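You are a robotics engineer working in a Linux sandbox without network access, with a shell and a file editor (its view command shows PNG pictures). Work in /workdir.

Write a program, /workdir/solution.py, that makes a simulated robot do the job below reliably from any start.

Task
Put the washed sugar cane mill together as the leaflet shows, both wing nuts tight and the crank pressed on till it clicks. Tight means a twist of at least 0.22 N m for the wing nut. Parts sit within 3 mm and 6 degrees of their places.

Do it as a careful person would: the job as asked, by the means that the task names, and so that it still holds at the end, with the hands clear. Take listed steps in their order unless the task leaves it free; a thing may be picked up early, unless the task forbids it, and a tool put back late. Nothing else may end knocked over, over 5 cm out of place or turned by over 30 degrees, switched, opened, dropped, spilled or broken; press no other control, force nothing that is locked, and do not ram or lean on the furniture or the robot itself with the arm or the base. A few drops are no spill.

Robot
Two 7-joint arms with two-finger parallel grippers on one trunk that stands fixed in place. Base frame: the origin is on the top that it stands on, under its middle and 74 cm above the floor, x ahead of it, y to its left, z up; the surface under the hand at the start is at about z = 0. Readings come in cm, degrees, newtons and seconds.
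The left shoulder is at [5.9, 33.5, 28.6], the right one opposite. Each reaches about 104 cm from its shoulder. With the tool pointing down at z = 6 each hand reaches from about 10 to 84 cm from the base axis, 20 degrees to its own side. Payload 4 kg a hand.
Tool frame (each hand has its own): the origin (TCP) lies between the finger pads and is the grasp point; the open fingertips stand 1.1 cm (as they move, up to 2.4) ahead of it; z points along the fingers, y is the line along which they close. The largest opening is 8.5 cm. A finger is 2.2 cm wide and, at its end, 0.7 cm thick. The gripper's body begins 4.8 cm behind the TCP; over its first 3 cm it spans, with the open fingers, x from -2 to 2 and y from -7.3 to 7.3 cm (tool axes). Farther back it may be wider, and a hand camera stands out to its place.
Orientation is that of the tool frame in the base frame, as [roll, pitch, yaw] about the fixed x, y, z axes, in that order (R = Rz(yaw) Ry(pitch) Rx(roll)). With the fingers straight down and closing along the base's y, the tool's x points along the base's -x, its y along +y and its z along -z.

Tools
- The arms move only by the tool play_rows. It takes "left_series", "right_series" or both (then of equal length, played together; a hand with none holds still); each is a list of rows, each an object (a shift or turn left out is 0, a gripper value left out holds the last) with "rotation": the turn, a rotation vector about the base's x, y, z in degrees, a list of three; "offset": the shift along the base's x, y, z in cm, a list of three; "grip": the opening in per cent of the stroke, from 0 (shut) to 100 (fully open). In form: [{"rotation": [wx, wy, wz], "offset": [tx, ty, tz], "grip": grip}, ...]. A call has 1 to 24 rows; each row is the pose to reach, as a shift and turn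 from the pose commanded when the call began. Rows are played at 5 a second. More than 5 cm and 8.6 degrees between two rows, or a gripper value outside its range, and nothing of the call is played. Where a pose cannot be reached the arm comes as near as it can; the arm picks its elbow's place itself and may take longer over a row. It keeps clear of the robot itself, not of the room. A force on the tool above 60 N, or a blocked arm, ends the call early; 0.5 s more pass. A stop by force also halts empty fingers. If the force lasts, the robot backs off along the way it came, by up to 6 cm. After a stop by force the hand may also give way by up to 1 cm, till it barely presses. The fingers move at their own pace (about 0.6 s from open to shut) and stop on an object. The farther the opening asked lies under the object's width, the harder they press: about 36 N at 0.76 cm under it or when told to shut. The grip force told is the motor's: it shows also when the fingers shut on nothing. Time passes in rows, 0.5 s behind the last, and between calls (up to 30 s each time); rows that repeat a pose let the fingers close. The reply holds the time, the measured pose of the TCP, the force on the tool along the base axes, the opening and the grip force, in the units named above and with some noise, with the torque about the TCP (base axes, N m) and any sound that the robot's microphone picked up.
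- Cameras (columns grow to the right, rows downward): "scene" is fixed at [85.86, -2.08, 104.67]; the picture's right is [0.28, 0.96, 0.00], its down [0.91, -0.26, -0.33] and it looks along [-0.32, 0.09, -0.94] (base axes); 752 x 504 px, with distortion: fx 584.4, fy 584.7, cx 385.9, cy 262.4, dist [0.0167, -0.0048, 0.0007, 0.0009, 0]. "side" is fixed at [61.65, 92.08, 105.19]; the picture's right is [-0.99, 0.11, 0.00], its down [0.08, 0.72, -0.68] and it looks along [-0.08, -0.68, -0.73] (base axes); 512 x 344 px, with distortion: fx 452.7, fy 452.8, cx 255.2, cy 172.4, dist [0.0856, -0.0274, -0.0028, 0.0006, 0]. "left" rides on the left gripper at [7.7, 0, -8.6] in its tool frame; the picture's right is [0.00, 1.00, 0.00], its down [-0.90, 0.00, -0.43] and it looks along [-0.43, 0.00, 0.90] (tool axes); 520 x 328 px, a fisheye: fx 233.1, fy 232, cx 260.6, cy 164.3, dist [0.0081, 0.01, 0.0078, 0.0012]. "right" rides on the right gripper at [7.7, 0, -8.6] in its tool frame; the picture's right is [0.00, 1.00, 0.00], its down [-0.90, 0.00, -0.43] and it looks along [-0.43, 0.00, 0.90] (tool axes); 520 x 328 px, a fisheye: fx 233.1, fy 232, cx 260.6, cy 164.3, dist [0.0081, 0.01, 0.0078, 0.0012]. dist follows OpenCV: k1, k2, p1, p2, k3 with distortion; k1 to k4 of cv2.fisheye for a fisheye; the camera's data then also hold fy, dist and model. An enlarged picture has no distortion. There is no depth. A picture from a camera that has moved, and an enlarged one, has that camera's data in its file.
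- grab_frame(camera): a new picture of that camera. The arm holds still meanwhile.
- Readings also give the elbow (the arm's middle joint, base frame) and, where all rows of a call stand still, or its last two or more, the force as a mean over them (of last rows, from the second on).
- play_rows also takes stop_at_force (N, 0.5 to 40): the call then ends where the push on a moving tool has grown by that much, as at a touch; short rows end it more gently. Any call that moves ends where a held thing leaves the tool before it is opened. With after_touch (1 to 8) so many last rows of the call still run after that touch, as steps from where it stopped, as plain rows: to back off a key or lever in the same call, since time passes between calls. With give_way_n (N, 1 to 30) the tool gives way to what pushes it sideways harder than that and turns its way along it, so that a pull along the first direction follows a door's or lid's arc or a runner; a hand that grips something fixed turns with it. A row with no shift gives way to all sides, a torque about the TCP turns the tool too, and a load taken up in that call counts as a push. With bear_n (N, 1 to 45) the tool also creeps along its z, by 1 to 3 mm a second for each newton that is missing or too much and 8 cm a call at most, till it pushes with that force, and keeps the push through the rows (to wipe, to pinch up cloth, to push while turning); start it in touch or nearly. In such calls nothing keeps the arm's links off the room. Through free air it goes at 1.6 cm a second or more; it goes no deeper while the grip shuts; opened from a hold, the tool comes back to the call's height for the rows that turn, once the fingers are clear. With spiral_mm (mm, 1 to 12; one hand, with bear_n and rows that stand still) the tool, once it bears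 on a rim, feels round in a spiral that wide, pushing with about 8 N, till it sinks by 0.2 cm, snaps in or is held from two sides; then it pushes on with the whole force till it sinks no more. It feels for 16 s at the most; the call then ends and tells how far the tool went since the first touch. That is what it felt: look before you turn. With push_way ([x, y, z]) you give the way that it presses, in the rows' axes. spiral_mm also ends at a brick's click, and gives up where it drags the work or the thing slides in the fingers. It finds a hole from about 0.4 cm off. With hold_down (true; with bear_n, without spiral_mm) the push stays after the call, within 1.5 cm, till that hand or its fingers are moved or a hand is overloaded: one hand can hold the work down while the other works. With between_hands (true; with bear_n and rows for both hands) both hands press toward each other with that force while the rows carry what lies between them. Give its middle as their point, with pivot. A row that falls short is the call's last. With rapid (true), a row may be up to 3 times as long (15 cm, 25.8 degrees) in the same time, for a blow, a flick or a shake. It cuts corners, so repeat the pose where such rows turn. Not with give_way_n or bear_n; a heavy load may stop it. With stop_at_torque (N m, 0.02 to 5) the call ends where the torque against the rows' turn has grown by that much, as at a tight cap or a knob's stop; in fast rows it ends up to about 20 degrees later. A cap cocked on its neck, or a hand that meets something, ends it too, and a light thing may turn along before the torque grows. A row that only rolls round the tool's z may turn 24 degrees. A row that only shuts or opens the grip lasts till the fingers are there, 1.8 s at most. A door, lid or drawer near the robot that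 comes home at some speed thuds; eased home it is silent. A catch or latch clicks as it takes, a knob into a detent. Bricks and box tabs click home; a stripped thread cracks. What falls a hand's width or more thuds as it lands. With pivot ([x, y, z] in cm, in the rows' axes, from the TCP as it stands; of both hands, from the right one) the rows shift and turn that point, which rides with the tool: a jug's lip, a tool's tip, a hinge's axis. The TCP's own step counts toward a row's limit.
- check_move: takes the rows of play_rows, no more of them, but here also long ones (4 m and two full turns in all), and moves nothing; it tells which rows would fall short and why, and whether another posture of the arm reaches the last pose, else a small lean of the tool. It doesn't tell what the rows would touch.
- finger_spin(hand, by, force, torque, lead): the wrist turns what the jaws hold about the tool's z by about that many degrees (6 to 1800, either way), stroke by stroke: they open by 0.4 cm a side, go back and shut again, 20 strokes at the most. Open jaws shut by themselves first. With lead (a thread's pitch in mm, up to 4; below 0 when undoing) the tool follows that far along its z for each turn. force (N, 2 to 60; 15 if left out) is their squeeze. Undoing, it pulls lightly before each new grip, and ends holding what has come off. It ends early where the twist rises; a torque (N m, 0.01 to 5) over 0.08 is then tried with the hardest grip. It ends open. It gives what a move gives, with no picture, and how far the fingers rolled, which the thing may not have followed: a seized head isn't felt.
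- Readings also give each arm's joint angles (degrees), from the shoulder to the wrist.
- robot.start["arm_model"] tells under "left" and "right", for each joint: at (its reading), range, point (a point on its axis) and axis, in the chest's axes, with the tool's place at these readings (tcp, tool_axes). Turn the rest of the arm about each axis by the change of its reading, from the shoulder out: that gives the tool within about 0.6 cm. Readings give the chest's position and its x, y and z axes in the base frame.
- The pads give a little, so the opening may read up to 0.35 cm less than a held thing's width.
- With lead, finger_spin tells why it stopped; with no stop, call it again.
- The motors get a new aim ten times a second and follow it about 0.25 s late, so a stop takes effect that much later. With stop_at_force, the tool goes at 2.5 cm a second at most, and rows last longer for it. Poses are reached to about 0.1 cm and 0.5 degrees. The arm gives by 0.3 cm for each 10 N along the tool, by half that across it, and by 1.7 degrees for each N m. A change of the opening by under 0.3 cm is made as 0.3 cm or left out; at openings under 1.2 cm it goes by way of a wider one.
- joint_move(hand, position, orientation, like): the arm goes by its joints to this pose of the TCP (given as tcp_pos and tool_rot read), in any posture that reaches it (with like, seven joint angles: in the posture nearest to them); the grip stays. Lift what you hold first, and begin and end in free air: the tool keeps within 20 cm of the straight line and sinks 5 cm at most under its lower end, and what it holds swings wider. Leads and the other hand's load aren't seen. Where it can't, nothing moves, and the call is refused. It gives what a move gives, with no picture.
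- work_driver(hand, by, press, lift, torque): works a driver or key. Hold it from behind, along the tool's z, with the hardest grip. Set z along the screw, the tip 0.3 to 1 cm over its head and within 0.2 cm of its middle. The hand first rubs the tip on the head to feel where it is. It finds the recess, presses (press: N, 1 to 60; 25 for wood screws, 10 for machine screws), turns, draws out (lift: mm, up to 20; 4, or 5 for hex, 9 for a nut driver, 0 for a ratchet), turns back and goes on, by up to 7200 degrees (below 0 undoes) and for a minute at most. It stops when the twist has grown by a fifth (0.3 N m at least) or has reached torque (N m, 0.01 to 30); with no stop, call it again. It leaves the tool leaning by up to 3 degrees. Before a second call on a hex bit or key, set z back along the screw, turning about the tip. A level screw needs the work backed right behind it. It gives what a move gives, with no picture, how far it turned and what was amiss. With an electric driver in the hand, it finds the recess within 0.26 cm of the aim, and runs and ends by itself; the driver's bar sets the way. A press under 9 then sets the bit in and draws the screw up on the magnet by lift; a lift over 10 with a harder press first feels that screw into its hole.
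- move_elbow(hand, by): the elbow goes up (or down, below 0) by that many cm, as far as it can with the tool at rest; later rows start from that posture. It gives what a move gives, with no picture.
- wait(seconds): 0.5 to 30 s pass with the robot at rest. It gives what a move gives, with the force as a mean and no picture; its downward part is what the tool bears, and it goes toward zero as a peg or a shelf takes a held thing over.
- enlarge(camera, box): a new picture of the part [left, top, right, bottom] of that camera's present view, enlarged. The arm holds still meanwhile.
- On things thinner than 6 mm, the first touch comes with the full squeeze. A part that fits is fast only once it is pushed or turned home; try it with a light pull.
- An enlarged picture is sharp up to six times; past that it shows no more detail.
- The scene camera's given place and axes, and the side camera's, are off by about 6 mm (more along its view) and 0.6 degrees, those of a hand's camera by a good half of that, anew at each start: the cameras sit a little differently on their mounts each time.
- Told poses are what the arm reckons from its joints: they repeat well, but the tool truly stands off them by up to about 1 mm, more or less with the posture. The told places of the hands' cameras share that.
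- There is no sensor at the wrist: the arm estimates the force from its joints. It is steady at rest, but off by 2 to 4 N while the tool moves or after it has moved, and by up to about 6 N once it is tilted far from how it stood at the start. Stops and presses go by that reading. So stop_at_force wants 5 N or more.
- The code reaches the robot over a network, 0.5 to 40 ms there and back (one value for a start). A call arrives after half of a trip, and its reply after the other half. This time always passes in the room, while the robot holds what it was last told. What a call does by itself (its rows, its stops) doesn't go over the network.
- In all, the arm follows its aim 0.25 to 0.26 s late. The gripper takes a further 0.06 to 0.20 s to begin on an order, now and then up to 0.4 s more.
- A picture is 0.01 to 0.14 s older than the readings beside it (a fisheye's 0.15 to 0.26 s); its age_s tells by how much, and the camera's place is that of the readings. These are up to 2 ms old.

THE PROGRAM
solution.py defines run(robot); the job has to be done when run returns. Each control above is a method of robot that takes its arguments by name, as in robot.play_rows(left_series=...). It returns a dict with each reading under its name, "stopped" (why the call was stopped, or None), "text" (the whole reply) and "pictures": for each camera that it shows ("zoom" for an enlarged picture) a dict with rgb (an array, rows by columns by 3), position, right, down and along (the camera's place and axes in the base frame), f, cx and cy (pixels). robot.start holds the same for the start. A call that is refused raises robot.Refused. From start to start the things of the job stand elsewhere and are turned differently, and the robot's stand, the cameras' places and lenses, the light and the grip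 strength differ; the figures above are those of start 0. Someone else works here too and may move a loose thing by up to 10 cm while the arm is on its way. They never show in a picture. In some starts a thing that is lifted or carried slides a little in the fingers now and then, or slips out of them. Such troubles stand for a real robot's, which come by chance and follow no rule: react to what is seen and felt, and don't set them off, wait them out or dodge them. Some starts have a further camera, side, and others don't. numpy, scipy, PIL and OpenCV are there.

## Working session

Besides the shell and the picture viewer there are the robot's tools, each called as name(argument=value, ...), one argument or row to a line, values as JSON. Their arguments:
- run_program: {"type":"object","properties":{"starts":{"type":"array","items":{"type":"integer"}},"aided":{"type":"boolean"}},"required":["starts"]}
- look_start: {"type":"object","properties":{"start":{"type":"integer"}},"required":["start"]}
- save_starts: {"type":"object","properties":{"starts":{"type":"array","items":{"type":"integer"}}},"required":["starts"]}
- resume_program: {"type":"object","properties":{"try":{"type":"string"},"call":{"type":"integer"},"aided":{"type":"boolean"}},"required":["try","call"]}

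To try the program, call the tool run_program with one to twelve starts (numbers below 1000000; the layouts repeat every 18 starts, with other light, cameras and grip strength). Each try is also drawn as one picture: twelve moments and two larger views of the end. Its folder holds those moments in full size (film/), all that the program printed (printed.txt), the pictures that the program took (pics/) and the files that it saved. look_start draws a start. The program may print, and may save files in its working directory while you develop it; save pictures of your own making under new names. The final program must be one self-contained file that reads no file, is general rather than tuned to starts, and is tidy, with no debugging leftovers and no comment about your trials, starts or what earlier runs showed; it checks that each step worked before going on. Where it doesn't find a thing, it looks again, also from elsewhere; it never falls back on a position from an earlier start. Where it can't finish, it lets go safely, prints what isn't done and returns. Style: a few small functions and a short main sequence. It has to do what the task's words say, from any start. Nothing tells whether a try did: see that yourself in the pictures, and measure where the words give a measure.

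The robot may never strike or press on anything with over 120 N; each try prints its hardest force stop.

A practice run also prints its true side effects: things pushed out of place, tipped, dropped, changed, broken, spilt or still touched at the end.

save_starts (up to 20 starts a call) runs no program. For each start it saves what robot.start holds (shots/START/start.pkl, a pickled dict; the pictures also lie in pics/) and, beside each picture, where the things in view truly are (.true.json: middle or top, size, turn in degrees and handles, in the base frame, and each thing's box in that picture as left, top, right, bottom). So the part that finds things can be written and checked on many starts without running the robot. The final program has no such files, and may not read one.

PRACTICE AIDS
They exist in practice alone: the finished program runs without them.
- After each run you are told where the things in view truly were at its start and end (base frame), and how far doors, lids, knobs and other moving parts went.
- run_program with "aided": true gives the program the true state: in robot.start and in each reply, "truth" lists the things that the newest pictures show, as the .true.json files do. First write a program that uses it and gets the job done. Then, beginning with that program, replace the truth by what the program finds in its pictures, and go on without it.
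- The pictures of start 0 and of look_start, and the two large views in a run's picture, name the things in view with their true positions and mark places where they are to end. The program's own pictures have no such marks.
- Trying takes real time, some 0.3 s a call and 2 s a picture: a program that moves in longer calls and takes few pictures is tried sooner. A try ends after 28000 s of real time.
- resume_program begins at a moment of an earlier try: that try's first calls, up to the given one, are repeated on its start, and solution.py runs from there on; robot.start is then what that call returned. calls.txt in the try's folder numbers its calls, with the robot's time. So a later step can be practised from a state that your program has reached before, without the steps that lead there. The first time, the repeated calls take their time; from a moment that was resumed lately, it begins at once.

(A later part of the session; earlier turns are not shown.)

```bash
cd /workdir; cat src/h_steps.py src/i_main.py; cat dev_tail.py dev_watch.py m_all.py m_drop.py
```

```text
# ---------------------------------------------------------------- fitting the parts

# The places of the parts in the frame's axes, in the leaflet's order; a nut's is where its thread begins.
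SEATS = {PAN: [shift(0, PAN_Y, 1.4)], SIEVE: [shift(0, PAN_Y - 3.5, 1.8)], LOWER: [shift(0, AXIS_Y, 6.35)],
         BLOCK: [shift(side * POST_X, AXIS_Y, 8.45) for side in SIDES], DRIVE: [shift(0, AXIS_Y, 10.55)],
         PLATE: [shift(0, AXIS_Y, 13.0)], NUT: [shift(*stud, 14.4) for stud in STUDS],
         CRANK: [shift(7.17, AXIS_Y, 10.55)]}
# The turns at its seat among which a part may be put in.
TURNS = {NUT: [Z * angle for angle in range(0, 180, 10)], CRANK: [X * angle for angle in (90, 105, -45, -30, -60)]}
# The heights over its seat at which a part is lined up anew; it is lowered to the last one.
HEIGHTS = {PAN: (12.5, 1.3, 0), SIEVE: (2.6, 0), LOWER: (8.0, 0), BLOCK: (6.6, 4.2), DRIVE: (3.8, 0), PLATE: (2.7, 0),
           NUT: (1.3, 0), CRANK: (0,)}
NUT_HOME = 13.8
TIGHT = 0.45


def see_frame(bench, arm, picture):
    """Corrects the frame's pose from a picture of the hand's camera."""
    frame = bench.frame
    screens = bench.placed(frame) + arm.body(arm.pose, arm.width)[4:]
    pose, share = refine([picture], frame.shape, flat(frame.pose), [0.2, 0.2, 0.05, 0.1, 0.1, 0.4], screens, 0.8)
    if share > 0.3:
        bench.set_frame(pose)
    elif len(picture.edges(frame.shape, frame.pose, screens)[0]) > 100:
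        bench.frame_moved = True
        raise Trouble('the frame is not where it was')


def come_over(bench, arm, place):
    """Carries the held part over a place in the frame's axes, high enough to clear the mill."""
    tool = bring(arm, bench.frame.pose @ place)
    rise = OVER_MILL - min(lowest(*piece) for piece in arm.body(tool, arm.width))
    while rise > 1 and arm.slack(shift(z=rise) @ tool) < 3:
        rise -= 1
    go(bench, arm, shift(z=max(rise, 1)) @ tool)


def line_up(bench, arm, place):
    """Brings the held part to a place in the frame's axes, by sight of both."""
    thing = arm.held
    for _ in range(3):
        thing.pose = arm.pose @ arm.in_hand
        corners = np.vstack([thing.corners, apply(bench.frame.pose @ shift(z=-2) @ place, thing.shape.corners)])
        picture = arm.look(around(corners, 0.5 + 3 / thing.shape.radius))
        see_frame(bench, arm, picture)
        see_held(bench, arm, picture)
        goal = bring(arm, bench.frame.pose @ place)
        miss = gap(arm.pose, goal)
        if arm.slack(goal) < 0 or clearance(gripper(goal, arm.width), bench.placed(), 0.1) < 0:
            raise Trouble(f'the {thing.kind.name} has slid too far in the fingers')
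        arm.slide(goal, 1.5)
        if miss[0] < 0.15 and miss[1] < 1.0:
            return


def ease_in(arm, goal, way, short):
    """Moves the held part along way to the tool's goal, feeling round for the opening if it stops too far short."""
    arm.slide(goal, 0.5, stop_at_force=7)
    if (goal - arm.pose)[:3, 3] @ way > short:
        arm.slide(shift(*way * -0.2) @ arm.pose)
        arm.play([arm.pose] * 3, bear_n=6, spiral_mm=4, push_way=way.tolist())
    if (goal - arm.pose)[:3, 3] @ way > short:
        raise Trouble(f'the {arm.held.kind.name} does not go in')


def seen_in(bench, thing, seats, picture):
    """The seat among these in which the picture shows the part, or None, and the part's pose.

    A part that isn't even near is taken to have fallen.
    """
    places = [bench.frame.pose @ seat for seat in seats]
    fits = [refine([picture], thing.shape, place, [0.3, 0.3, 0.8, 3, 3, 3], bench.placed(thing), 1.5) for place in places]
    (pose, share), seat, place = max(zip(fits, seats, places), key=lambda option: option[0][1])
    if share > 0.45 and np.linalg.norm(thing.kind.middle(pose) - thing.kind.middle(place)) < 0.5:
        return seat, place
    return None, pose if share > 0.55 else grounded(thing.shape, place)


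def lower_in(bench, arm, seat):
    """Lowers the held part into its seat and lets go. Tells whether it is then seen to sit there."""
    thing, heights = arm.held, HEIGHTS[arm.held.kind]
    come_over(bench, arm, shift(z=heights[0]) @ seat)
    for here, there in zip(heights, heights[1:]):
        line_up(bench, arm, shift(z=here) @ seat)
        ease_in(arm, bring(arm, bench.frame.pose @ shift(z=there - 0.1) @ seat), -Z, 0.5)
    let_go(bench, arm)
    picture = arm.look(around(apply(bench.frame.pose @ seat, thing.shape.corners), 1.0))
    thing.seat, thing.pose = seen_in(bench, thing, [seat], picture)
    return thing.seat is not None


def hold_mill(bench, arm):
    """Steadies the mill by its top plate, as far from the other arm as it can."""
    plate = bench.all_of(PLATE)[0]
    options = [(pose, grip) for pose in PLATE.variants(plate.pose) for x in (0, 1, 2)
               for grip in grips((x, 0, 0.4), Y, -Z, 5.6, 0.8, (0, 12, 24, 34, 44))]
    costs = [awkwardness(bench, arm, plate, pose, grip) - 40 * bench.room(arm, pose @ grip.pose, grip.opening, 3, *bench.things)
             for pose, grip in options]
    (pose, grip), cost = options[np.argmin(costs)], min(costs)
    tool = pose @ grip.pose
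    if cost == np.inf:
        raise Trouble('no hand can hold the mill')
    arm.set_width(grip.opening)
    travel(bench, arm, tool @ shift(z=-STAND_OFF))
    arm.slide(tool, stop_at_force=7)
    arm.set_width(0)
    arm.hold(plate, grip, inv(grip.pose))
    if abs(arm.width - grip.width) > grip.play:
        raise Trouble('the top plate is not between the fingers')


def bear(arm, way, force):
    """Pushes along way with that force. Returns how far the tool went."""
    start = arm.pose
    arm.play([start] * 10, bear_n=force, push_way=way.tolist())
    return (arm.pose - start)[:3, 3] @ way


def press_on(bench, arm, seat):
    """Presses the held crank onto the shaft till it clicks, while the other hand holds the mill."""
    come_over(bench, arm, shift(x=3.4) @ seat)
    line_up(bench, arm, shift(x=3.4) @ seat)
    hold_mill(bench, bench.other(arm))
    line_up(bench, arm, shift(x=2.7) @ seat)
    inward, arm.heard = -bench.frame.pose[:3, 0], ''
    ease_in(arm, bring(arm, bench.frame.pose @ shift(x=0.25) @ seat), inward, 0.8)
    for force in (30, 42):
        if 'snap' not in arm.heard:
            bear(arm, inward, force)
    bear(arm, inward, 1)
    if 'snap' not in arm.heard and bear(arm, -inward, 10) > 1.5:
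        raise Trouble('the crank does not click on')
    arm.held.seat = SEATS[CRANK][0]
    for hand in (arm, bench.other(arm)):
        let_go(bench, hand)


def twist(arm):
    """The torque with which the held thing resists a turn about the tool's z."""
    return -arm.reading('wrist_torque') @ arm.pose[:3, 2]


def is_tight(arm):
    """Turns the nut on by small steps from a slack start. Tells whether it resists with the torque wanted."""
    slack = twist(arm)
    for _ in range(5):
        arm.play([arm.pose @ turn(Z * 3)] * 3)
        if twist(arm) - slack > TIGHT:
            return True
    return False


def tighten(bench, nut):
    """Turns a nut down its stud, half a turn to a grip, till it is tight."""
    grip = GRIPS[NUT][0]
    cost, arm, pose = min(((awkwardness(bench, arm, nut, pose, grip), arm, pose)
                           for arm in bench.arms for pose in NUT.variants(nut.pose)), key=lambda option: option[0])
    if cost == np.inf:
        raise Trouble('no hand can turn the wing nut')
    grasp(bench, arm, nut, pose, grip)
    place = nut.seat[:3, 3].copy()
    for _ in range(24):
        angles = np.linspace(0, min(180, 90 - arm.posture(arm.pose)[5]), 24)[1:]
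        stopped = angles[0] > 0 and arm.play([arm.pose @ turn(Z * angle) for angle in angles], stop_at_torque=0.4)
        tight = stopped and is_tight(arm)
        place[2] = NUT_HOME if tight else max(place[2] - 0.04, NUT_HOME + 0.1)
        nut.seat = axes(place, (inv(bench.frame.pose) @ arm.pose @ arm.in_hand)[:3, 1], Z)
        if tight:
            let_go(bench, arm)
            if seen_in(bench, nut, [nut.seat], arm.look(around(nut.corners, 1.0)))[0] is None:
                raise Trouble('the wing nut is stuck before it is down')
            return
        if arm.posture(arm.pose)[5] > 45:
            arm.set_width(4.6)
            arm.play([arm.pose @ turn(Z * -12 * k) for k in range(1, 16)], rapid=True)
            arm.raise_elbow()
            arm.slide(bring(arm, bench.frame.pose @ nut.seat @ turn(Z * 180)))
            arm.set_width(0)
    raise Trouble('the wing nut does not get tight')


def free_seats(bench, kind):
    """The places in the frame's axes that a part of this kind may still take, with all the turns allowed there."""
    taken = [other.seat for other in bench.all_of(kind) if other.seat is not None]
    return [seat @ turn(rotvec) for seat in SEATS[kind] for rotvec in TURNS.get(kind, [UPRIGHT])
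            if all(gap(seat, other)[0] > 2 for other in taken)]


def find_part(bench, thing):
    """Finds a part: in the mill if it was last seen there, else on the table. Returns close pictures of it."""
    if thing.pose is not NOWHERE and bench.over_mill(thing.middle):
        seats = free_seats(bench, thing.kind)
        nearest = min(seats, key=lambda seat: gap(bench.frame.pose @ seat, thing.pose)[0])
        corners = apply(bench.frame.pose @ nearest, thing.shape.corners)
        picture = view(bench, corners.mean(0), 24).look(around(corners, 1.5))
        thing.seat, thing.pose = seen_in(bench, thing, [seat for seat in seats if gap(seat, nearest)[0] < 1], picture)
        if thing.corners[:, 2].min() > 0.5:
            return [picture]
    return locate(bench, thing)


def fit_part(bench, thing):
    """Carries a part to a free seat, by way of the table where it needs another grip."""
    kind, above = thing.kind, shift(z=HEIGHTS[thing.kind][-1])
    fitters = [arm for arm in bench.arms if kind is not CRANK or arm.outward * bench.frame.pose[1, 0] >= 0]
    for _ in range(8):
        pictures = find_part(bench, thing)
        if thing.seat is not None:
            return
        goals = [bench.frame.pose @ above @ seat for seat in free_seats(bench, kind)]
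        arm, carry, final = plan(bench, thing, goals, fitters)
        if carry.grip in WING_TIPS:
            stand_up(bench, arm, thing, carry, pictures)
            continue
        end = take(bench, arm, thing, carry, pictures)
        if carry.onward:
            arm, end = hand_over(bench, arm, end, carry.onward), carry.onward.end
        seat = inv(bench.frame.pose @ above) @ end
        if not final:
            set_down(bench, arm, end)
        elif kind is CRANK:
            return press_on(bench, arm, seat)
        elif lower_in(bench, arm, seat):
            return
    raise Trouble(f'the {kind.name} does not come to sit in its place')
# ---------------------------------------------------------------- the job

def set_in_order(bench):
    """Lets go of the mill, puts loose parts that the hands hold aside, and finds the frame if it has moved."""
    loose = [arm for arm in bench.arms if arm.held and arm.held.seat is None]
    for arm in loose:
        arm.call('wait', seconds=0.5)
        if bench.other(arm).held:
            arm.slide(shift(*3 * bench.frame.pose[:3, 0]) @ arm.pose, 0.5)
        lift(bench, arm)
    for arm in bench.arms:
        if arm not in loose:
            let_go(bench, arm)
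    for arm in loose:
        put_aside(bench, arm)
    if bench.frame_moved:
        find_frame(bench)


def attempt(bench, tries, step, *arguments):
    """Does a step, setting things in order and trying again when it goes wrong."""
    for _ in range(tries):
        try:
            set_in_order(bench)
            return step(bench, *arguments)
        except (Trouble, bench.robot.Refused) as trouble:
            print(f'{step.__name__}: {trouble}')
    raise Trouble(f'{step.__name__} has failed {tries} times')


def withdraw(bench, arm):
    """Takes the hand clear. What it can't put aside, it lowers till it touches and leaves there."""
    try:
        attempt(bench, 2, park, arm)
    except Trouble:
        with contextlib.suppress(Trouble, bench.robot.Refused):
            if arm.held:
                arm.slide(shift(z=-arm.pose[2, 3]) @ arm.pose, 0.5, stop_at_force=6)
                let_go(bench, arm)
            arm.slide(raised(arm.pose, 30), stop_at_force=10)


def run(robot):
    bench = Bench(robot)
    to_do = [(step, kind, k) for kind, seats in SEATS.items() for k in range(len(seats))
             for step in ((fit_part, tighten) if kind is NUT else (fit_part,))]
    try:
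        for doubtful in attempt(bench, 3, survey):
            attempt(bench, 2, locate, doubtful)
        while to_do:
            step, kind, k = to_do[0]
            attempt(bench, 10, step, bench.all_of(kind)[k])
            to_do.pop(0)
        print('The mill is put together: both wing nuts are tight and the crank has clicked on.')
    except Trouble as trouble:
        print(f'Stopped, as {trouble}. Not done:', ', '.join(f'{step.__name__} ({kind.name})' for step, kind, _ in to_do))
    for arm in bench.arms:
        withdraw(bench, arm)


# ================================================================ DEV HARNESS
import pickle, time, sys, io, os, base64, traceback, zlib
DEV = dict(n=0, fig=0, t0=time.time(), truth={})
_G = globals()
import types
sys.modules['sol'] = _m = types.ModuleType('sol')
for _n in ('Bench', 'Arm', 'Thing', 'Grip'):
    if _n in _G: _G[_n].__module__ = 'sol'; setattr(_m, _n, _G[_n])
_LOG = open('log.txt', 'w') if __name__ != 'offline' else sys.stdout
class _P(pickle.Pickler):
    def persistent_id(self, o):
        if isinstance(o, Kind): return ('kind', [k for k, v in _G.items() if v is o][0])
        if isinstance(o, Shape):
            for k, v in _G.items():
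                if v is o: return ('shape', k)
                if isinstance(v, Kind) and v.shape is o: return ('kshape', k)
            return ('fingers', round(float(o.solids[1][:, 1].min() * 2), 1))
        if isinstance(o, Proxy): return ('robot', '')
        if isinstance(o, Picture): return ('pic', (o.data, o.mount, o.screens))
class _U(pickle.Unpickler):
    def persistent_load(self, p):
        t, k = p
        if t in ('kind', 'shape'): return _G[k]
        if t == 'kshape': return _G[k].shape
        if t == 'fingers': return fingers_shape(k)
        if t == 'pic': return Picture(*k)
        return DEV.get('robot')
    def find_class(self, m, n):
        return _G[n] if n in ('Bench', 'Arm', 'Thing', 'Grip') else super().find_class(m, n)
def dumps(o):
    b = io.BytesIO(); _P(b).dump(o); return b.getvalue()
def loads(b): return _U(io.BytesIO(b)).load()
def say(*a): print(f"[{DEV['n']} {time.time()-DEV['t0']:.0f}s]", *a, file=_LOG, flush=True)
def six(p): return np.r_[p[:3, 3].round(2), rotvec_of(p).round(1)].tolist()
class Proxy:
    def __init__(self, robot):
        self.r, self.start, self.Refused = robot, robot.start, robot.Refused
        self.note(robot.start)
    def note(self, r):
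        for t in r.get('truth') or []: DEV['truth'].setdefault(t['name'], {})[tuple(t['centre'])] = (DEV['n'], t)
    def __getattr__(self, name):
        def f(**k):
            try: r = getattr(self.r, name)(**k)
            except self.Refused as e:
                say('REFUSED', name, e); raise
            DEV['n'] += 1; self.note(r)
            extra = [l for l in r['text'].split('\n') if l and not l.startswith(('left_', 'right_', 'left joints', 'right joints', 'time_s', 'chest', 'truth', 'hardest press', 'stops so far'))] if name not in ('enlarge', 'grab_frame') else []
            if r['stopped'] or extra: say('   ', name, ' '.join(extra).replace('the force on the tool changed by as much as was asked; the commanded pose now lies on the row\'s line, as far along as the tool got', 'FORCE')[:600])
            return r
        return f
def dev_overlay(pic, items):
    im = np.ascontiguousarray(pic.data['rgb'].copy())
    for shape, pose, screens in items:
        for p in pic.edges(shape, pose, screens)[1]:
            u, v = p.round().astype(int); im[v, u] = (255, 0, 0)
    return im
def dev_save(tag, ims):
    DEV['fig'] += 1
    cv2.imwrite(f"d{DEV['n']:04d}_{DEV['fig']:03d}_{tag}.jpg", np.hstack(ims)[..., ::-1], [cv2.IMWRITE_JPEG_QUALITY, 92])
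def dev_truth(thing):
    names = [n for n in DEV['truth'] if thing.kind.name.split()[-1] in n and thing.kind.name.split()[0] in n]
    c = [v for n in names for v in DEV['truth'][n].values()]
    if not c: return ''
    n, t = min(c, key=lambda v: np.linalg.norm(thing.middle - v[1]['centre']))
    return f"err {(thing.middle - t['centre']).round(2).tolist()} yaw {np.degrees(np.arctan2(thing.pose[1,0],thing.pose[0,0])):.1f}/{t['yaw']} tilt {tilt_of(thing.pose[:3,2],Z):.1f}/{t['tilt']} (call {n})"
def checkpoint(bench, tag):
    open(f"ck_{DEV['n']:04d}_{tag}.pkl", 'wb').write(dumps((bench, {k: v for k, v in bench.robot.start.items()}, DEV['n'])))
    say('CHECKPOINT', tag)
def restore(robot, blob):
    DEV['robot'] = robot
    now = robot.start
    bench, start, DEV['n'] = loads(zlib.decompress(base64.b64decode(blob)))
    robot.start = start
    bench.left.readings.update({k: v for k, v in now.items() if k.startswith(('left_', 'right_'))})
    return bench
def watch(name, after=None, before=None):
    if name not in _G: return
    f = _G[name]
    def g(*a, **k):
        if before: before(*a, **k)
        r = f(*a, **k)
        if after: after(r, *a, **k)
        return r
    g.__name__ = name
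    _G[name] = g
watch('calibrate', lambda r, bench, arm: say('calibrated', arm.side, six(arm.mount), dev_truth(bench.frame)))
_fit = fit
def fit(scene, spread, reaches, start=0.0):
    r = _fit(scene, spread, reaches, start)
    DEV['last'] = (scene, r)
    return r
def show_last(tag):
    scene, (numbers, shares) = DEV['last']
    ims = {}
    for pic, cam, shape, pose, screens in scene(numbers):
        ims.setdefault(id(pic), (pic, []))[1].append((shape, pic.pose @ inv(cam) @ pose, screens))
    ims = [dev_overlay(*v) for v in ims.values()]
    h = max(i.shape[0] for i in ims)
    dev_save(tag, [np.pad(i, ((0, h - i.shape[0]), (0, 0), (0, 0))) for i in ims])
    return np.round(shares, 2).tolist()
watch('calibrate', lambda r, bench, arm: say('   shares', show_last('cal')))
watch('sightings', lambda r, bench, picture, kind, *a: say('sightings', kind.name, [(round(float(m), 2), round(float(s), 2)) for m, s, p in r], dev_truth(Thing(kind, r[0][2])) if r else ''))
def _added(r, bench, picture, kind, *a):
    t = bench.things[-1]
    if kind is SIEVE:
        say('final', [(t.kind.name, dev_truth(t)) for t in bench.things])
        dev_save('survey', [cv2.resize(dev_overlay(picture, [(t.shape, t.pose, []) for t in bench.things]), None, fx=1, fy=1)])
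watch('add_best', _added)
watch('add_leaflet', lambda r, bench, p: say('leaflet', dev_truth(bench.things[-1])))
def _refined(r, pictures, shape, pose, spread, screens, doubt, pivot=None):
    caller = sys._getframe(2).f_code.co_name
    if caller in ('at_rest', 'leaning'): caller = sys._getframe(3).f_code.co_name
    if caller == '<listcomp>': caller = 'sits'
    if caller == '<genexpr>': caller = sys._getframe(3).f_code.co_name.replace('see_', '')
    if caller == 'fit_held': return
    if caller in ('sightings', 'calibrate', 'add_leaflet'): return
    name = [v.name for v in _G.values() if isinstance(v, Kind) and v.shape is shape]
    pv = shift(*apply(pose, shape.centre)) if pivot is None else pivot
    d = six(inv(pv) @ r[0] @ inv(pose) @ pv)
    ims = [dev_overlay(p, [(shape, r[0], screens)]) for p in pictures]
    dev_save(caller, ims)
    kind = [v for v in _G.values() if isinstance(v, Kind) and v.shape is shape]
    say('  ', caller, name, 'moved', d, 'share', round(r[1], 2), 'fig', DEV['fig'], dev_truth(Thing(kind[0], r[0])) if kind and shape is not FRAME.shape else '')
    open(f"f{DEV['fig']:03d}.pkl", 'wb').write(dumps((pictures, shape, pose, spread, screens, doubt, pivot, r)))
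watch('refine', _refined)
watch('inspect', lambda r, bench, thing, spot: r and dev_save('inspect', [dev_overlay(p, [(thing.shape, thing.pose, [])]) for p in r]))
watch('plan', lambda r, bench, thing, goal, fitters: say('plan', thing.kind.name, r[0].side, 'grip', 99 if r[1].grip in WING_TIPS else (GRIPS[thing.kind]+[r[1].grip]).index(r[1].grip), 'final', r[2], 'pick', r[0].posture(r[1].start @ r[1].grip.pose).round().tolist(), 'put', r[0].posture(r[1].end @ r[1].grip.pose).round().tolist(), six(r[1].end)[:3]))
watch('take', lambda r, bench, arm, thing, carry, first: say('taken', thing.kind.name, 'width', arm.width, 'force', arm.reading('gripper_force'), arm.reading('wrist_force').tolist(), 'in hand', six(arm.in_hand @ carry.grip.pose)))
_sw = Arm.set_width
def _set_width(self, w):
    _sw(self, w)
    if w in (0, 3.15) and sys._getframe(1).f_code.co_name != 'tighten': say('   shut to', self.width, self.reading('wrist_force').tolist())
Arm.set_width = _set_width
watch('let_go', before=lambda bench, arm: arm.held and say('let go at', six(inv(DEV['bench'].frame.pose) @ arm.pose @ arm.in_hand), 'z', round((arm.pose @ arm.in_hand)[2, 3], 2), 'force', arm.reading('wrist_force').tolist()))
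def dev_elbow(arm): return round(float(np.linalg.norm(arm.reading('elbow') - arm.links(arm.posture(arm.pose))[1][:3, 3])), 1)
def dev_state(arm, tag): say(tag, six(inv(DEV['bench'].frame.pose) @ arm.pose @ arm.in_hand), 'F', arm.reading('wrist_force').tolist(), 'T', arm.reading('wrist_torque').tolist(), 'w', arm.width, 'roll', arm.posture(arm.pose).round()[5], 'elbow', dev_elbow(arm), arm.readings['time_s'])
watch('seen_in', lambda r, bench, thing, seat, pic: r[0] is not None or say('PRINT NOT SITTING', thing.kind.name))
watch('is_tight', lambda r, arm: dev_state(arm, f'tight {r}'), lambda arm: dev_state(arm, 'stopped'))

def print(*a, **k): say('PRINT', *a) if 'file' not in k else __import__('builtins').print(*a, **k)
watch('bear', lambda r, arm, way, force: dev_state(arm, f'bear {force} went {r:.2f}'))
watch('hold_mill', lambda r, bench, arm: say('holder', arm.posture(arm.pose).round().tolist(), arm.reading('wrist_force').tolist()))
watch('add_best', lambda r, bench, picture, kind: say('merit', kind.name, round(float(r), 2)))
_cnt = {}
watch('fit_part', lambda r, bench, thing: checkpoint(bench, thing.kind.name.split()[-1]))
watch('tighten', lambda r, bench, thing: checkpoint(bench, 'tight'))
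watch('survey', lambda r, bench: checkpoint(bench, 'survey'))

watch('stand_up', lambda r, bench, arm, nut, *a: dev_state(arm, 'stood up'))
def dev_true(thing, where):
    names = [n for n in DEV['truth'] if thing.kind.name.split()[-1] in n and thing.kind.name.split()[0] in n]
    c = [v for n in names for v in DEV['truth'][n].values() if v[0] == DEV['n']]
    return min(c, key=lambda v: np.linalg.norm(where - v[1]['centre']))[1] if c else None
def _heldwatch(f):
  def g(bench, arm, picture):
    thing, before = arm.held, arm.in_hand
    t = dev_true(thing, thing.kind.middle(arm.pose @ before))
    try: f(bench, arm, picture)
    finally:
        dev_save('held', [dev_overlay(picture, [(thing.shape, arm.pose @ arm.bias @ arm.in_hand, bench.placed())])])
        open(f"h{DEV['fig']:03d}.pkl", 'wb').write(dumps((picture, thing.kind, arm.pose, before, arm.width, bench.placed(), t, (), DEV.get('takes', 0))))
        d = inv(arm.pose)[:3, :3] @ (thing.kind.middle(arm.pose @ arm.in_hand) - t['centre']) if t else np.zeros(3)
        say('   held', thing.kind.name, 'moved', six(arm.in_hand @ inv(before))[3:], (thing.kind.middle(arm.in_hand) - thing.kind.middle(before)).round(2).tolist(), 'fig', DEV['fig'], 'toolerr', d.round(2).tolist(), 'bias', round(arm.bias[2, 3], 2), dev_truth(thing))
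  return g
see_held, see_gripped = _heldwatch(see_held), _heldwatch(see_gripped)
def _track(name):
    for arm in (DEV['bench'].arms if 'bench' in DEV else []):
        key = 'track' + arm.side
        if not arm.held or arm.held.seat is not None: DEV.pop(key, 0); continue
        t = dev_true(arm.held, arm.held.kind.middle(arm.pose @ arm.in_hand))
        if t:
            c = apply(inv(arm.pose), t['centre'])
            if key in DEV and np.linalg.norm(c - DEV[key]) > 0.2:
                say('SLIDE', arm.held.kind.name, (c - DEV[key]).round(2).tolist(), 'down in tool', (-arm.pose[2, :3]).round(1).tolist(), 'at', arm.pose[:3, 3].round().tolist(), t['yaw'], t['tilt'], sys._getframe(4).f_code.co_name); DEV[key] = c
            DEV.setdefault(key, c)
_call = Arm.call
def _c(self, control, **k):
    r = _call(self, control, **k); _track(control)
    e = dev_elbow(self)
    if e > 15 and control == 'play_rows' and DEV['n'] > 3: say('ELBOW', self.side, e, sys._getframe(4).f_code.co_name, self.posture(self.pose).round().tolist(), self.reading('elbow').round().tolist())
    return r
Arm.call = _c
watch('take', before=lambda *a: DEV.update(takes=DEV.get('takes', 0) + 1))
_run = run
def dev_main(bench):
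    if not BLOB:
        init = Bench.__init__
        def keep(self, robot): init(self, robot); DEV['bench'] = self
        Bench.__init__ = keep
        return _run(bench.robot)
    for kind in SEATS:
        for thing in bench.all_of(kind):
            if thing.seat is None: attempt(bench, 5, fit_part, thing)
            if kind is NUT and thing.seat[2, 3] > NUT_HOME + 0.01: attempt(bench, 2, tighten, thing)
    for arm in bench.arms:
        attempt(bench, 2, park, arm)
    say('ALL DONE')
CHANCE = 0.55
def dev_main(bench):
    robot = bench.robot
    rng = np.random.default_rng(int(1000 * abs(sum(robot.start['left_tcp_pos']))) + SEED)
    done = set()
    def armed(bench, arm):
        DEV['drop'] = None
        if sys._getframe(2).f_code.co_name == 'take' and arm.held not in done and rng.random() < CHANCE:
            DEV['drop'] = [arm, int(rng.integers(2, 32))]
    watch('lift', before=armed)
    watch('let_go', before=lambda b, a: DEV.update(drop=None))
    real = robot.__getattr__('play_rows')
    def play_rows(**k):
        d = DEV.get('drop')
        if not d or not d[0].held or d[0].side + '_series' not in k or len(k) > 2 or 'stop_at_force' in k: return real(**k)
        arm, rows = d[0], k[d[0].side + '_series']
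        if d[1] >= len(rows):
            d[1] -= len(rows); return real(**k)
        rows = [dict(r) for r in rows]; at = min(d[1], 17); thing = arm.held
        rows += [dict(rows[-1]) for _ in range(at + 7 - len(rows))]
        for j, r in enumerate(rows):
            r['grip'] = min(100, (arm.width + 1.0) / 0.085) if at <= j < at + 4 else 0
        DEV['drop'] = None; done.add(thing)
        where = arm.pose[:3, 3] + rows[min(at + 1, len(rows) - 1)]['offset']
        real(**{**k, arm.side + '_series': rows}); r = robot.wait(seconds=2)
        t = None
        for cam in ('scene', arm.side, 'side'):
            if t is None and cam in robot.start['pictures']:
                robot.grab_frame(camera=cam); t = dev_true(thing, where)
        say('PRINT DROP', thing.kind.name, 'from', where.round().tolist(), 'to', t and (t['centre'], 'in frame', apply(inv(bench.frame.pose), t['centre']).round(1).tolist(), t['tilt']), 'w', r[arm.side + '_gripper_width'])
        return r
    robot.play_rows = play_rows
    spots = table_spots
    _G['table_spots'] = lambda b, step, *a, **k: [] if step == 26 else spots(b, step, *a, **k)
    if not BLOB:
        for doubtful in attempt(bench, 3, survey):
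            attempt(bench, 2, locate, doubtful)
    for kind in SEATS:
        for thing in bench.all_of(kind):
            try:
                if thing.seat is None: attempt(bench, 4, fit_part, thing)
                if kind is NUT and TIGHTEN and thing.seat[2, 3] > NUT_HOME + 0.01: attempt(bench, 2, tighten, thing)
            except Trouble as e:
                say('PRINT GIVEN UP', kind.name, e); checkpoint(bench, 'lost')
                thing.pose = NOWHERE
                if kind is PAN: bench.things.remove(bench.all_of(SIEVE)[0])
    for arm in bench.arms:
        withdraw(bench, arm)
SEED, TIGHTEN = 0, False
```

```bash
cd /workdir; cat offline.py t_plan.py sum.sh lg.sh stats.py; ls runs | tail -20; ls runs/040_start83 runs/040_start75
```

```text
import os; os.environ["OPENBLAS_NUM_THREADS"]="1"; os.environ["OMP_NUM_THREADS"]="1"
import glob,pickle,json,sys,os
_main=__name__
__name__='offline'
exec('\n\n'.join(open(f).read() for f in sorted(glob.glob('/workdir/src/[a-z]_*.py')))+open('/workdir/dev_tail.py').read())
from mont import mont
import tr
class Mock:
    def __init__(self,s): self.start=tr.start(s%18)
def set_pose(arm,pose,width=None):
    arm.readings[arm.side+'_tcp_pos']=pose[:3,3].tolist(); arm.readings[arm.side+'_tool_rot']=Rotation.from_matrix(pose[:3,:3]).as_euler('xyz',degrees=True).tolist()
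    if width is not None: arm.readings[arm.side+'_gripper_width']=width
def load_ck(f):
    bench,start,n=loads(open(f,'rb').read()); return bench
def load_pic(f,arm=None,width=8.5,mount=np.eye(4)):
    d=json.load(open(f[:-4]+'.json')); d={k:np.array(v) if isinstance(v,list) else v for k,v in d.items()}; d['rgb']=cv2.imread(f)[...,::-1].copy()
    P=Picture(d,mount)
    if arm: P.screens=gripper(P.told@inv(arm.camera),width)[:1]
    return P
def show(pics,items,out='/tmp/a.png',cols=3,scale=1):
    mont([dev_overlay(p,[(s,q,[]) for s,q in items]) for p in pics],out,cols,scale)
exec(open('/workdir/offline.py').read())
import time
class Sim:
    Refused=RuntimeError
    def __init__(self,b): self.b=b; self.rows=0; self.worst=(99,'')
    def wait(self,**k): return {}
    def play_rows(self,rapid=False,**k):
        for arm in self.b.arms:
            rows=k.get(arm.side+'_series')
            if not rows: continue
            st=arm.pose; prev=st
            for r in rows:
                p=turn(r.get('rotation',[0,0,0]))@st; p[:3,3]=st[:3,3]+r.get('offset',[0,0,0])
                d,a=gap(prev,p); assert d<=(15 if rapid else 5) and (a<=(25.8 if rapid else 8.6) or d<0.01 and a<=24),(d,a); prev=p; self.rows+=1
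                s=arm.slack(p)
                if s<self.worst[0]: self.worst=(round(s),arm.side,arm.posture(p).round().tolist())
            w=rows[-1].get('grip'); w=None if w is None else (DEV['w'] if abs(w*0.085-3.15)<0.001 else w*0.085 or DEV['w'])
            set_pose(arm,p,w)
        DEV['stop']=DEV.get('stop',0)-('stop_at_torque' in k)
        return {'stopped':'torque' if 'stop_at_torque' in k and DEV['stop']<=0 else None}
Arm.raise_elbow=lambda self: None
Arm.look=lambda self,points=None: 'pic'
refine=lambda pictures,shape,pose,*a: (pose,0.8)
def sightings(bench,picture,kind,spots,cell,thing):
    p=thing.pose
    if kind is NUT and p[2,2]>0.8: p=shift(z=bench.level(p[:3,3]))@flat(p)
    return [(3,0.8,p)]
_plan=plan
def plan(bench,thing,goal,fitters):
    t0=time.time(); arm,c,final=_plan(bench,thing,goal,fitters); DEV['w']=c.grip.width
    DEV['out'].append(f"{arm.side[0]}{'T%d/%.0f'%(WING_TIPS.index(c.grip),rotvec_of(inv(c.start)@c.end@inv(TIPPING[-1]))[1]) if c.grip in WING_TIPS else (GRIPS[thing.kind]+[c.grip]).index(c.grip) if c.grip.play<1 else 'P%.1f'%c.grip.width}"+('' if final else f"@{c.end[0,3]:.0f},{c.end[1,3]:.0f}d{gap(c.end,c.start)[0]:.0f}")+f"({c.cost:.0f}"+(f" {time.time()-t0:.0f}s)" if time.time()-t0>3 else ')'))
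    return arm,c,final
KINDS=[globals()[k] for k in sys.argv[1].split(',')] if sys.argv[1]!='all' else [PAN,SIEVE,LOWER,BLOCK,DRIVE,PLATE,NUT,CRANK]
is_tight=lambda arm: True
def see_gripped(bench,arm,p): arm.bias=np.eye(4)
def see_frame(*a): pass
def bear(arm,way,f):
    arm.heard='snap'; o=b.other(arm)
    if f>20: DEV['out'].append('gap %.1f holder %s'%(clearance(arm.body(arm.pose,0.8)[:4],o.body(o.pose,5.6)[:4],9),(round(rotvec_of(inv(b.frame.pose)@arm.pose@arm.in_hand)[0]),'cam',(inv(arm.in_hand)[2,0]).round(),'room',round(clearance(gripper(arm.pose,1.4),b.placed(),3),1))))
_hm=hold_mill
def hold_mill(b,arm):
    w=DEV['w']; DEV['w']=5.6; _hm(b,arm); DEV['w']=w; DEV['out'].append('H%.1f lean %.0f r%.1f'%(b.room(arm,arm.pose,5.6,4,*b.things),tilt_of(arm.pose[:3,2],-Z),b.room(arm,arm.pose,6.8,4)))
for s in map(int,sys.argv[2:]):
    b=load_ck(f'benches/{s}.pkl'); b.robot=sim=Sim(b); DEV['out']=[]; b.misses=[]; b.frame_moved=False
    for a in b.arms: a.robot=sim; a.heard=''
    for board in b.all_of(*BOARDS): board.pose = board.kind.nearest(board.pose, b.frame.pose)
    for kind in (PAN,SIEVE,LOWER,BLOCK,DRIVE,PLATE,NUT,CRANK):
        for thing,seat in zip(b.all_of(kind),SEATS[kind]):
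            if kind in KINDS:
                DEV['out'].append('| '+kind.name.split()[-1])
                try:
                    fit_part(b,thing)
                    if kind is NUT and thing.seat is not None: DEV['w']=0.35; DEV['stop']=3; tighten(b,thing)
                    if thing.seat is None and not any(a.held for a in b.arms): raise Trouble('loops')
                except Trouble as e:
                    DEV['out'].append(f'!!! {e} @{thing.middle.round()}')
                    for a in b.arms: a.held=None; set_pose(a,parking(a))
            thing.seat=[q for q in SEATS[kind] if all(o.seat is None or gap(q,o.seat)[0]>2 for o in b.all_of(kind))][0] if thing.seat is None else thing.seat; b.set_frame(b.frame.pose)
    print(s,f'yaw {rotvec_of(b.frame.pose)[2]:.0f}',' '.join(DEV['out']),'rows',sim.rows,'slack',sim.worst,flush=True)
#!/bin/bash
for d in runs/$1_start*; do echo "== ${d#runs/} $(tail -1 $d/calls.txt | cut -d' ' -f1-3) elbow>15: $(grep -c ELBOW $d/log.txt) max $(grep ELBOW $d/log.txt | awk '{print $5}' | sort -n | tail -1)"; grep "PRINT\|Traceback\|Error\|REFUSED\|leant" $d/log.txt | sed 's/, /,/g; s/PRINT //; s/ [0-9]*s\]/]/' | cut -c1-${2:-110} | head -${3:-14}; done
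#!/bin/bash
grep -v "final \[\|^ *[~^]*$" runs/$1*/log.txt | sed 's/, /,/g' | cut -c1-${2:-220}
import glob,re,sys,collections
rows=[]
for d in sorted(sum([glob.glob(f'runs/{r}_start*') for r in sys.argv[1:]],[])):
    cur=None; out=[]
    for l in open(d+'/log.txt'):
        m=re.match(r'\[(\d+) \d+s\] plan (.*) (left|right) grip (\d+) final (\w+)',l)
        if m: cur=[m[2].split()[-1][:5]+m[4],'?',int(m[1])]; out.append(cur)
        elif cur:
            if 'shut to' in l and cur[1]=='?': cur[1]=''
            if 'SLIDE' in l:
                v=eval(re.search(r'SLIDE .*?(\[.*?\])',l)[1]); n=sum(x*x for x in v)**.5
                if n>0.27 or 'pan' not in l: cur[1]+=f'~{n:.1f}'
            if 'left the tool' in l: cur[1]+='!LOST'+str(int(l[1:].split()[0])-cur[2])+'r'+re.search(r'row (\d+)',l)[1]
            if 'not between' in l: cur[1]+='!miss'
    print(d[5:],' '.join(c[0]+c[1] for c in out))
037_start68
037_start69
037_start70
037_start71
037_start72
037_start73
037_start74
039_start59
039_start61
039_start62
039_start67
039_start70
039_start72
040_start75
040_start76
040_start77
040_start78
040_start81
040_start83
040_start85
runs/040_start75:
calls.txt
ck_0076_survey.pkl
ck_0114_pan.pkl
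ck_0144_sieve.pkl
ck_0182_roller.pkl
ck_0215_block.pkl
ck_0247_block.pkl
ck_0278_roller.pkl
ck_0476_end.pkl
d0041_001_cal.jpg
d0064_002_cal.jpg
d0069_003_survey.jpg
d0076_004_survey.jpg
d0076_005_survey.jpg
d0081_006_inspect.jpg
d0086_007_<genexpr>.jpg
d0086_008_<genexpr>.jpg
d0086_009_grasp.jpg
d0091_010_held.jpg
d0098_011_see_frame.jpg
d0098_012_held.jpg
d0101_013_see_frame.jpg
d0101_014_held.jpg
d0105_015_see_frame.jpg
d0105_016_held.jpg
d0108_017_see_frame.jpg
d0108_018_held.jpg
d0114_019_seen_in.jpg
d0120_020_inspect.jpg
d0125_021_<genexpr>.jpg
d0125_022_<genexpr>.jpg
d0125_023_grasp.jpg
d0130_024_held.jpg
d0135_025_see_frame.jpg
d0135_026_held.jpg
d0138_027_see_frame.jpg
d0138_028_held.jpg
d0144_029_seen_in.jpg
d0157_030_inspect.jpg
d0162_031_<genexpr>.jpg
d0162_032_<genexpr>.jpg
d0162_033_grasp.jpg
d0167_034_held.jpg
d0173_035_see_frame.jpg
d0173_036_held.jpg
d0176_037_see_frame.jpg
d0176_038_held.jpg
d0182_039_seen_in.jpg
d0190_040_inspect.jpg
d0195_041_<genexpr>.jpg
d0195_042_<genexpr>.jpg
d0195_043_grasp.jpg
d0200_044_held.jpg
d0206_045_see_frame.jpg
d0206_046_held.jpg
d0209_047_see_frame.jpg
d0209_048_held.jpg
d0215_049_seen_in.jpg
d0220_050_inspect.jpg
d0227_051_<genexpr>.jpg
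d0227_052_<genexpr>.jpg
d0227_053_grasp.jpg
d0232_054_held.jpg
d0238_055_see_frame.jpg
d0238_056_held.jpg
d0241_057_see_frame.jpg
d0241_058_held.jpg
d0247_059_seen_in.jpg
d0254_060_inspect.jpg
d0259_061_<genexpr>.jpg
d0259_062_<genexpr>.jpg
d0259_063_grasp.jpg
d0264_064_held.jpg
d0269_065_see_frame.jpg
d0269_066_held.jpg
d0272_067_see_frame.jpg
d0272_068_held.jpg
d0278_069_seen_in.jpg
d0285_070_inspect.jpg
d0290_071_<genexpr>.jpg
d0290_072_<genexpr>.jpg
d0290_073_grasp.jpg
d0295_074_held.jpg
d0304_075_seen_in.jpg
d0309_076_<genexpr>.jpg
d0309_077_<genexpr>.jpg
d0309_078_grasp.jpg
d0314_079_held.jpg
d0319_080_see_frame.jpg
d0319_081_held.jpg
d0322_082_see_frame.jpg
d0322_083_held.jpg
d0339_084_seen_in.jpg
d0344_085_<genexpr>.jpg
d0344_086_<genexpr>.jpg
d0344_087_grasp.jpg
d0349_088_held.jpg
d0354_089_see_frame.jpg
d0354_090_held.jpg
d0357_091_see_frame.jpg
d0357_092_held.jpg
d0374_093_seen_in.jpg
d0379_094_<genexpr>.jpg
d0379_095_<genexpr>.jpg
d0379_096_grasp.jpg
d0384_097_held.jpg
d0389_098_see_frame.jpg
d0389_099_held.jpg
d0392_100_see_frame.jpg
d0392_101_held.jpg
d0409_102_seen_in.jpg
d0414_103_<genexpr>.jpg
d0414_104_<genexpr>.jpg
d0414_105_grasp.jpg
d0419_106_held.jpg
d0424_107_see_frame.jpg
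d0424_108_held.jpg
d0427_109_see_frame.jpg
d0427_110_held.jpg
d0444_111_seen_in.jpg
d0449_112_<genexpr>.jpg
d0449_113_<genexpr>.jpg
d0449_114_grasp.jpg
d0454_115_held.jpg
d0459_116_see_frame.jpg
d0459_117_held.jpg
d0462_118_see_frame.jpg
d0462_119_held.jpg
f003.pkl
f004.pkl
f007.pkl
f008.pkl
f009.pkl
f011.pkl
f013.pkl
f015.pkl
f017.pkl
f019.pkl
f021.pkl
f022.pkl
f023.pkl
f025.pkl
f027.pkl
f029.pkl
f031.pkl
f032.pkl
f033.pkl
f035.pkl
f037.pkl
f039.pkl
f041.pkl
f042.pkl
f043.pkl
f045.pkl
f047.pkl
f049.pkl
f051.pkl
f052.pkl
f053.pkl
f055.pkl
f057.pkl
f059.pkl
f061.pkl
f062.pkl
f063.pkl
f065.pkl
f067.pkl
f069.pkl
f071.pkl
f072.pkl
f073.pkl
f075.pkl
f076.pkl
f077.pkl
f078.pkl
f080.pkl
f082.pkl
f084.pkl
f085.pkl
f086.pkl
f087.pkl
f089.pkl
f091.pkl
f093.pkl
f094.pkl
f095.pkl
f096.pkl
f098.pkl
f100.pkl
f102.pkl
f103.pkl
f104.pkl
f105.pkl
f107.pkl
f109.pkl
f111.pkl
f112.pkl
f113.pkl
f114.pkl
f116.pkl
f118.pkl
film
film.png
h010.pkl
h012.pkl
h014.pkl
h016.pkl
h018.pkl
h024.pkl
h026.pkl
h028.pkl
h034.pkl
h036.pkl
h038.pkl
h044.pkl
h046.pkl
h048.pkl
h054.pkl
h056.pkl
h058.pkl
h064.pkl
h066.pkl
h068.pkl
h074.pkl
h079.pkl
h081.pkl
h083.pkl
h088.pkl
h090.pkl
h092.pkl
h097.pkl
h099.pkl
h101.pkl
h106.pkl
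h108.pkl
h110.pkl
h115.pkl
h117.pkl
h119.pkl
log.txt
pics
printed.txt
solution.py

runs/040_start83:
calls.txt
ck_0078_survey.pkl
ck_0158_pan.pkl
ck_0633_end.pkl
d0042_001_cal.jpg
d0065_002_cal.jpg
d0070_003_survey.jpg
d0078_004_survey.jpg
d0078_005_survey.jpg
d0083_006_inspect.jpg
d0088_007_<genexpr>.jpg
d0088_008_<genexpr>.jpg
d0088_009_grasp.jpg
d0093_010_held.jpg
d0100_011_inspect.jpg
d0106_012_<genexpr>.jpg
d0106_013_<genexpr>.jpg
d0106_014_grasp.jpg
d0124_015_inspect.jpg
d0131_016_<genexpr>.jpg
d0131_017_<genexpr>.jpg
d0131_018_grasp.jpg
d0136_019_held.jpg
d0142_020_see_frame.jpg
d0142_021_held.jpg
d0145_022_see_frame.jpg
d0145_023_held.jpg
d0149_024_see_frame.jpg
d0149_025_held.jpg
d0152_026_see_frame.jpg
d0152_027_held.jpg
d0158_028_seen_in.jpg
d0163_029_inspect.jpg
d0171_030_<genexpr>.jpg
d0171_031_<genexpr>.jpg
d0171_032_grasp.jpg
d0176_033_held.jpg
d0183_034_inspect.jpg
d0190_035_<genexpr>.jpg
d0190_036_<genexpr>.jpg
d0190_037_grasp.jpg
d0195_038_held.jpg
d0208_039_inspect.jpg
d0213_040_<genexpr>.jpg
d0213_041_<genexpr>.jpg
d0213_042_grasp.jpg
d0218_043_held.jpg
d0226_044_inspect.jpg
d0231_045_<genexpr>.jpg
d0231_046_<genexpr>.jpg
d0231_047_grasp.jpg
d0236_048_held.jpg
d0248_049_inspect.jpg
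d0253_050_<genexpr>.jpg
d0253_051_<genexpr>.jpg
d0253_052_grasp.jpg
d0258_053_held.jpg
d0270_054_inspect.jpg
d0275_055_<genexpr>.jpg
d0275_056_<genexpr>.jpg
d0275_057_grasp.jpg
d0280_058_held.jpg
d0292_059_inspect.jpg
d0297_060_<genexpr>.jpg
d0297_061_<genexpr>.jpg
d0297_062_grasp.jpg
d0302_063_held.jpg
d0314_064_inspect.jpg
d0319_065_<genexpr>.jpg
d0319_066_<genexpr>.jpg
d0319_067_grasp.jpg
d0324_068_held.jpg
d0336_069_inspect.jpg
d0341_070_<genexpr>.jpg
d0341_071_<genexpr>.jpg
d0341_072_grasp.jpg
d0346_073_held.jpg
d0354_074_inspect.jpg
d0359_075_<genexpr>.jpg
d0359_076_<genexpr>.jpg
d0359_077_grasp.jpg
d0364_078_held.jpg
d0376_079_inspect.jpg
d0381_080_<genexpr>.jpg
d0381_081_<genexpr>.jpg
d0381_082_grasp.jpg
d0386_083_held.jpg
d0398_084_inspect.jpg
d0403_085_<genexpr>.jpg
d0403_086_<genexpr>.jpg
d0403_087_grasp.jpg
d0408_088_held.jpg
d0420_089_inspect.jpg
d0425_090_<genexpr>.jpg
d0425_091_<genexpr>.jpg
d0425_092_grasp.jpg
d0430_093_held.jpg
d0442_094_inspect.jpg
d0447_095_<genexpr>.jpg
d0447_096_<genexpr>.jpg
d0447_097_grasp.jpg
d0452_098_held.jpg
d0464_099_inspect.jpg
d0469_100_<genexpr>.jpg
d0469_101_<genexpr>.jpg
d0469_102_grasp.jpg
d0474_103_held.jpg
d0486_104_inspect.jpg
d0491_105_<genexpr>.jpg
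d0491_106_<genexpr>.jpg
d0491_107_grasp.jpg
d0496_108_held.jpg
d0508_109_inspect.jpg
d0513_110_<genexpr>.jpg
d0513_111_<genexpr>.jpg
d0513_112_grasp.jpg
d0518_113_held.jpg
d0530_114_inspect.jpg
d0535_115_<genexpr>.jpg
d0535_116_<genexpr>.jpg
d0535_117_grasp.jpg
d0540_118_held.jpg
d0552_119_inspect.jpg
d0557_120_<genexpr>.jpg
d0557_121_<genexpr>.jpg
d0557_122_grasp.jpg
d0562_123_held.jpg
d0574_124_inspect.jpg
d0579_125_<genexpr>.jpg
d0579_126_<genexpr>.jpg
d0579_127_grasp.jpg
d0584_128_held.jpg
d0596_129_inspect.jpg
d0601_130_<genexpr>.jpg
d0601_131_<genexpr>.jpg
d0601_132_grasp.jpg
d0606_133_held.jpg
d0618_134_inspect.jpg
d0623_135_<genexpr>.jpg
d0623_136_<genexpr>.jpg
d0623_137_grasp.jpg
d0628_138_held.jpg
f003.pkl
f004.pkl
f007.pkl
f008.pkl
f009.pkl
f012.pkl
f013.pkl
f014.pkl
f016.pkl
f017.pkl
f018.pkl
f020.pkl
f022.pkl
f024.pkl
f026.pkl
f028.pkl
f030.pkl
f031.pkl
f032.pkl
f035.pkl
f036.pkl
f037.pkl
f040.pkl
f041.pkl
f042.pkl
f045.pkl
f046.pkl
f047.pkl
f050.pkl
f051.pkl
f052.pkl
f055.pkl
f056.pkl
f057.pkl
f060.pkl
f061.pkl
f062.pkl
f065.pkl
f066.pkl
f067.pkl
f070.pkl
f071.pkl
f072.pkl
f075.pkl
f076.pkl
f077.pkl
f080.pkl
f081.pkl
f082.pkl
f085.pkl
f086.pkl
f087.pkl
f090.pkl
f091.pkl
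f092.pkl
f095.pkl
f096.pkl
f097.pkl
f100.pkl
f101.pkl
f102.pkl
f105.pkl
f106.pkl
f107.pkl
f110.pkl
f111.pkl
f112.pkl
f115.pkl
f116.pkl
f117.pkl
f120.pkl
f121.pkl
f122.pkl
f125.pkl
f126.pkl
f127.pkl
f130.pkl
f131.pkl
f132.pkl
f135.pkl
f136.pkl
f137.pkl
film
film.png
h010.pkl
h019.pkl
h021.pkl
h023.pkl
h025.pkl
h027.pkl
h033.pkl
h038.pkl
h043.pkl
h048.pkl
h053.pkl
h058.pkl
h063.pkl
h068.pkl
h073.pkl
h078.pkl
h083.pkl
h088.pkl
h093.pkl
h098.pkl
h103.pkl
h108.pkl
h113.pkl
h118.pkl
h123.pkl
h128.pkl
h133.pkl
h138.pkl
log.txt
pics
printed.txt
solution.py
```

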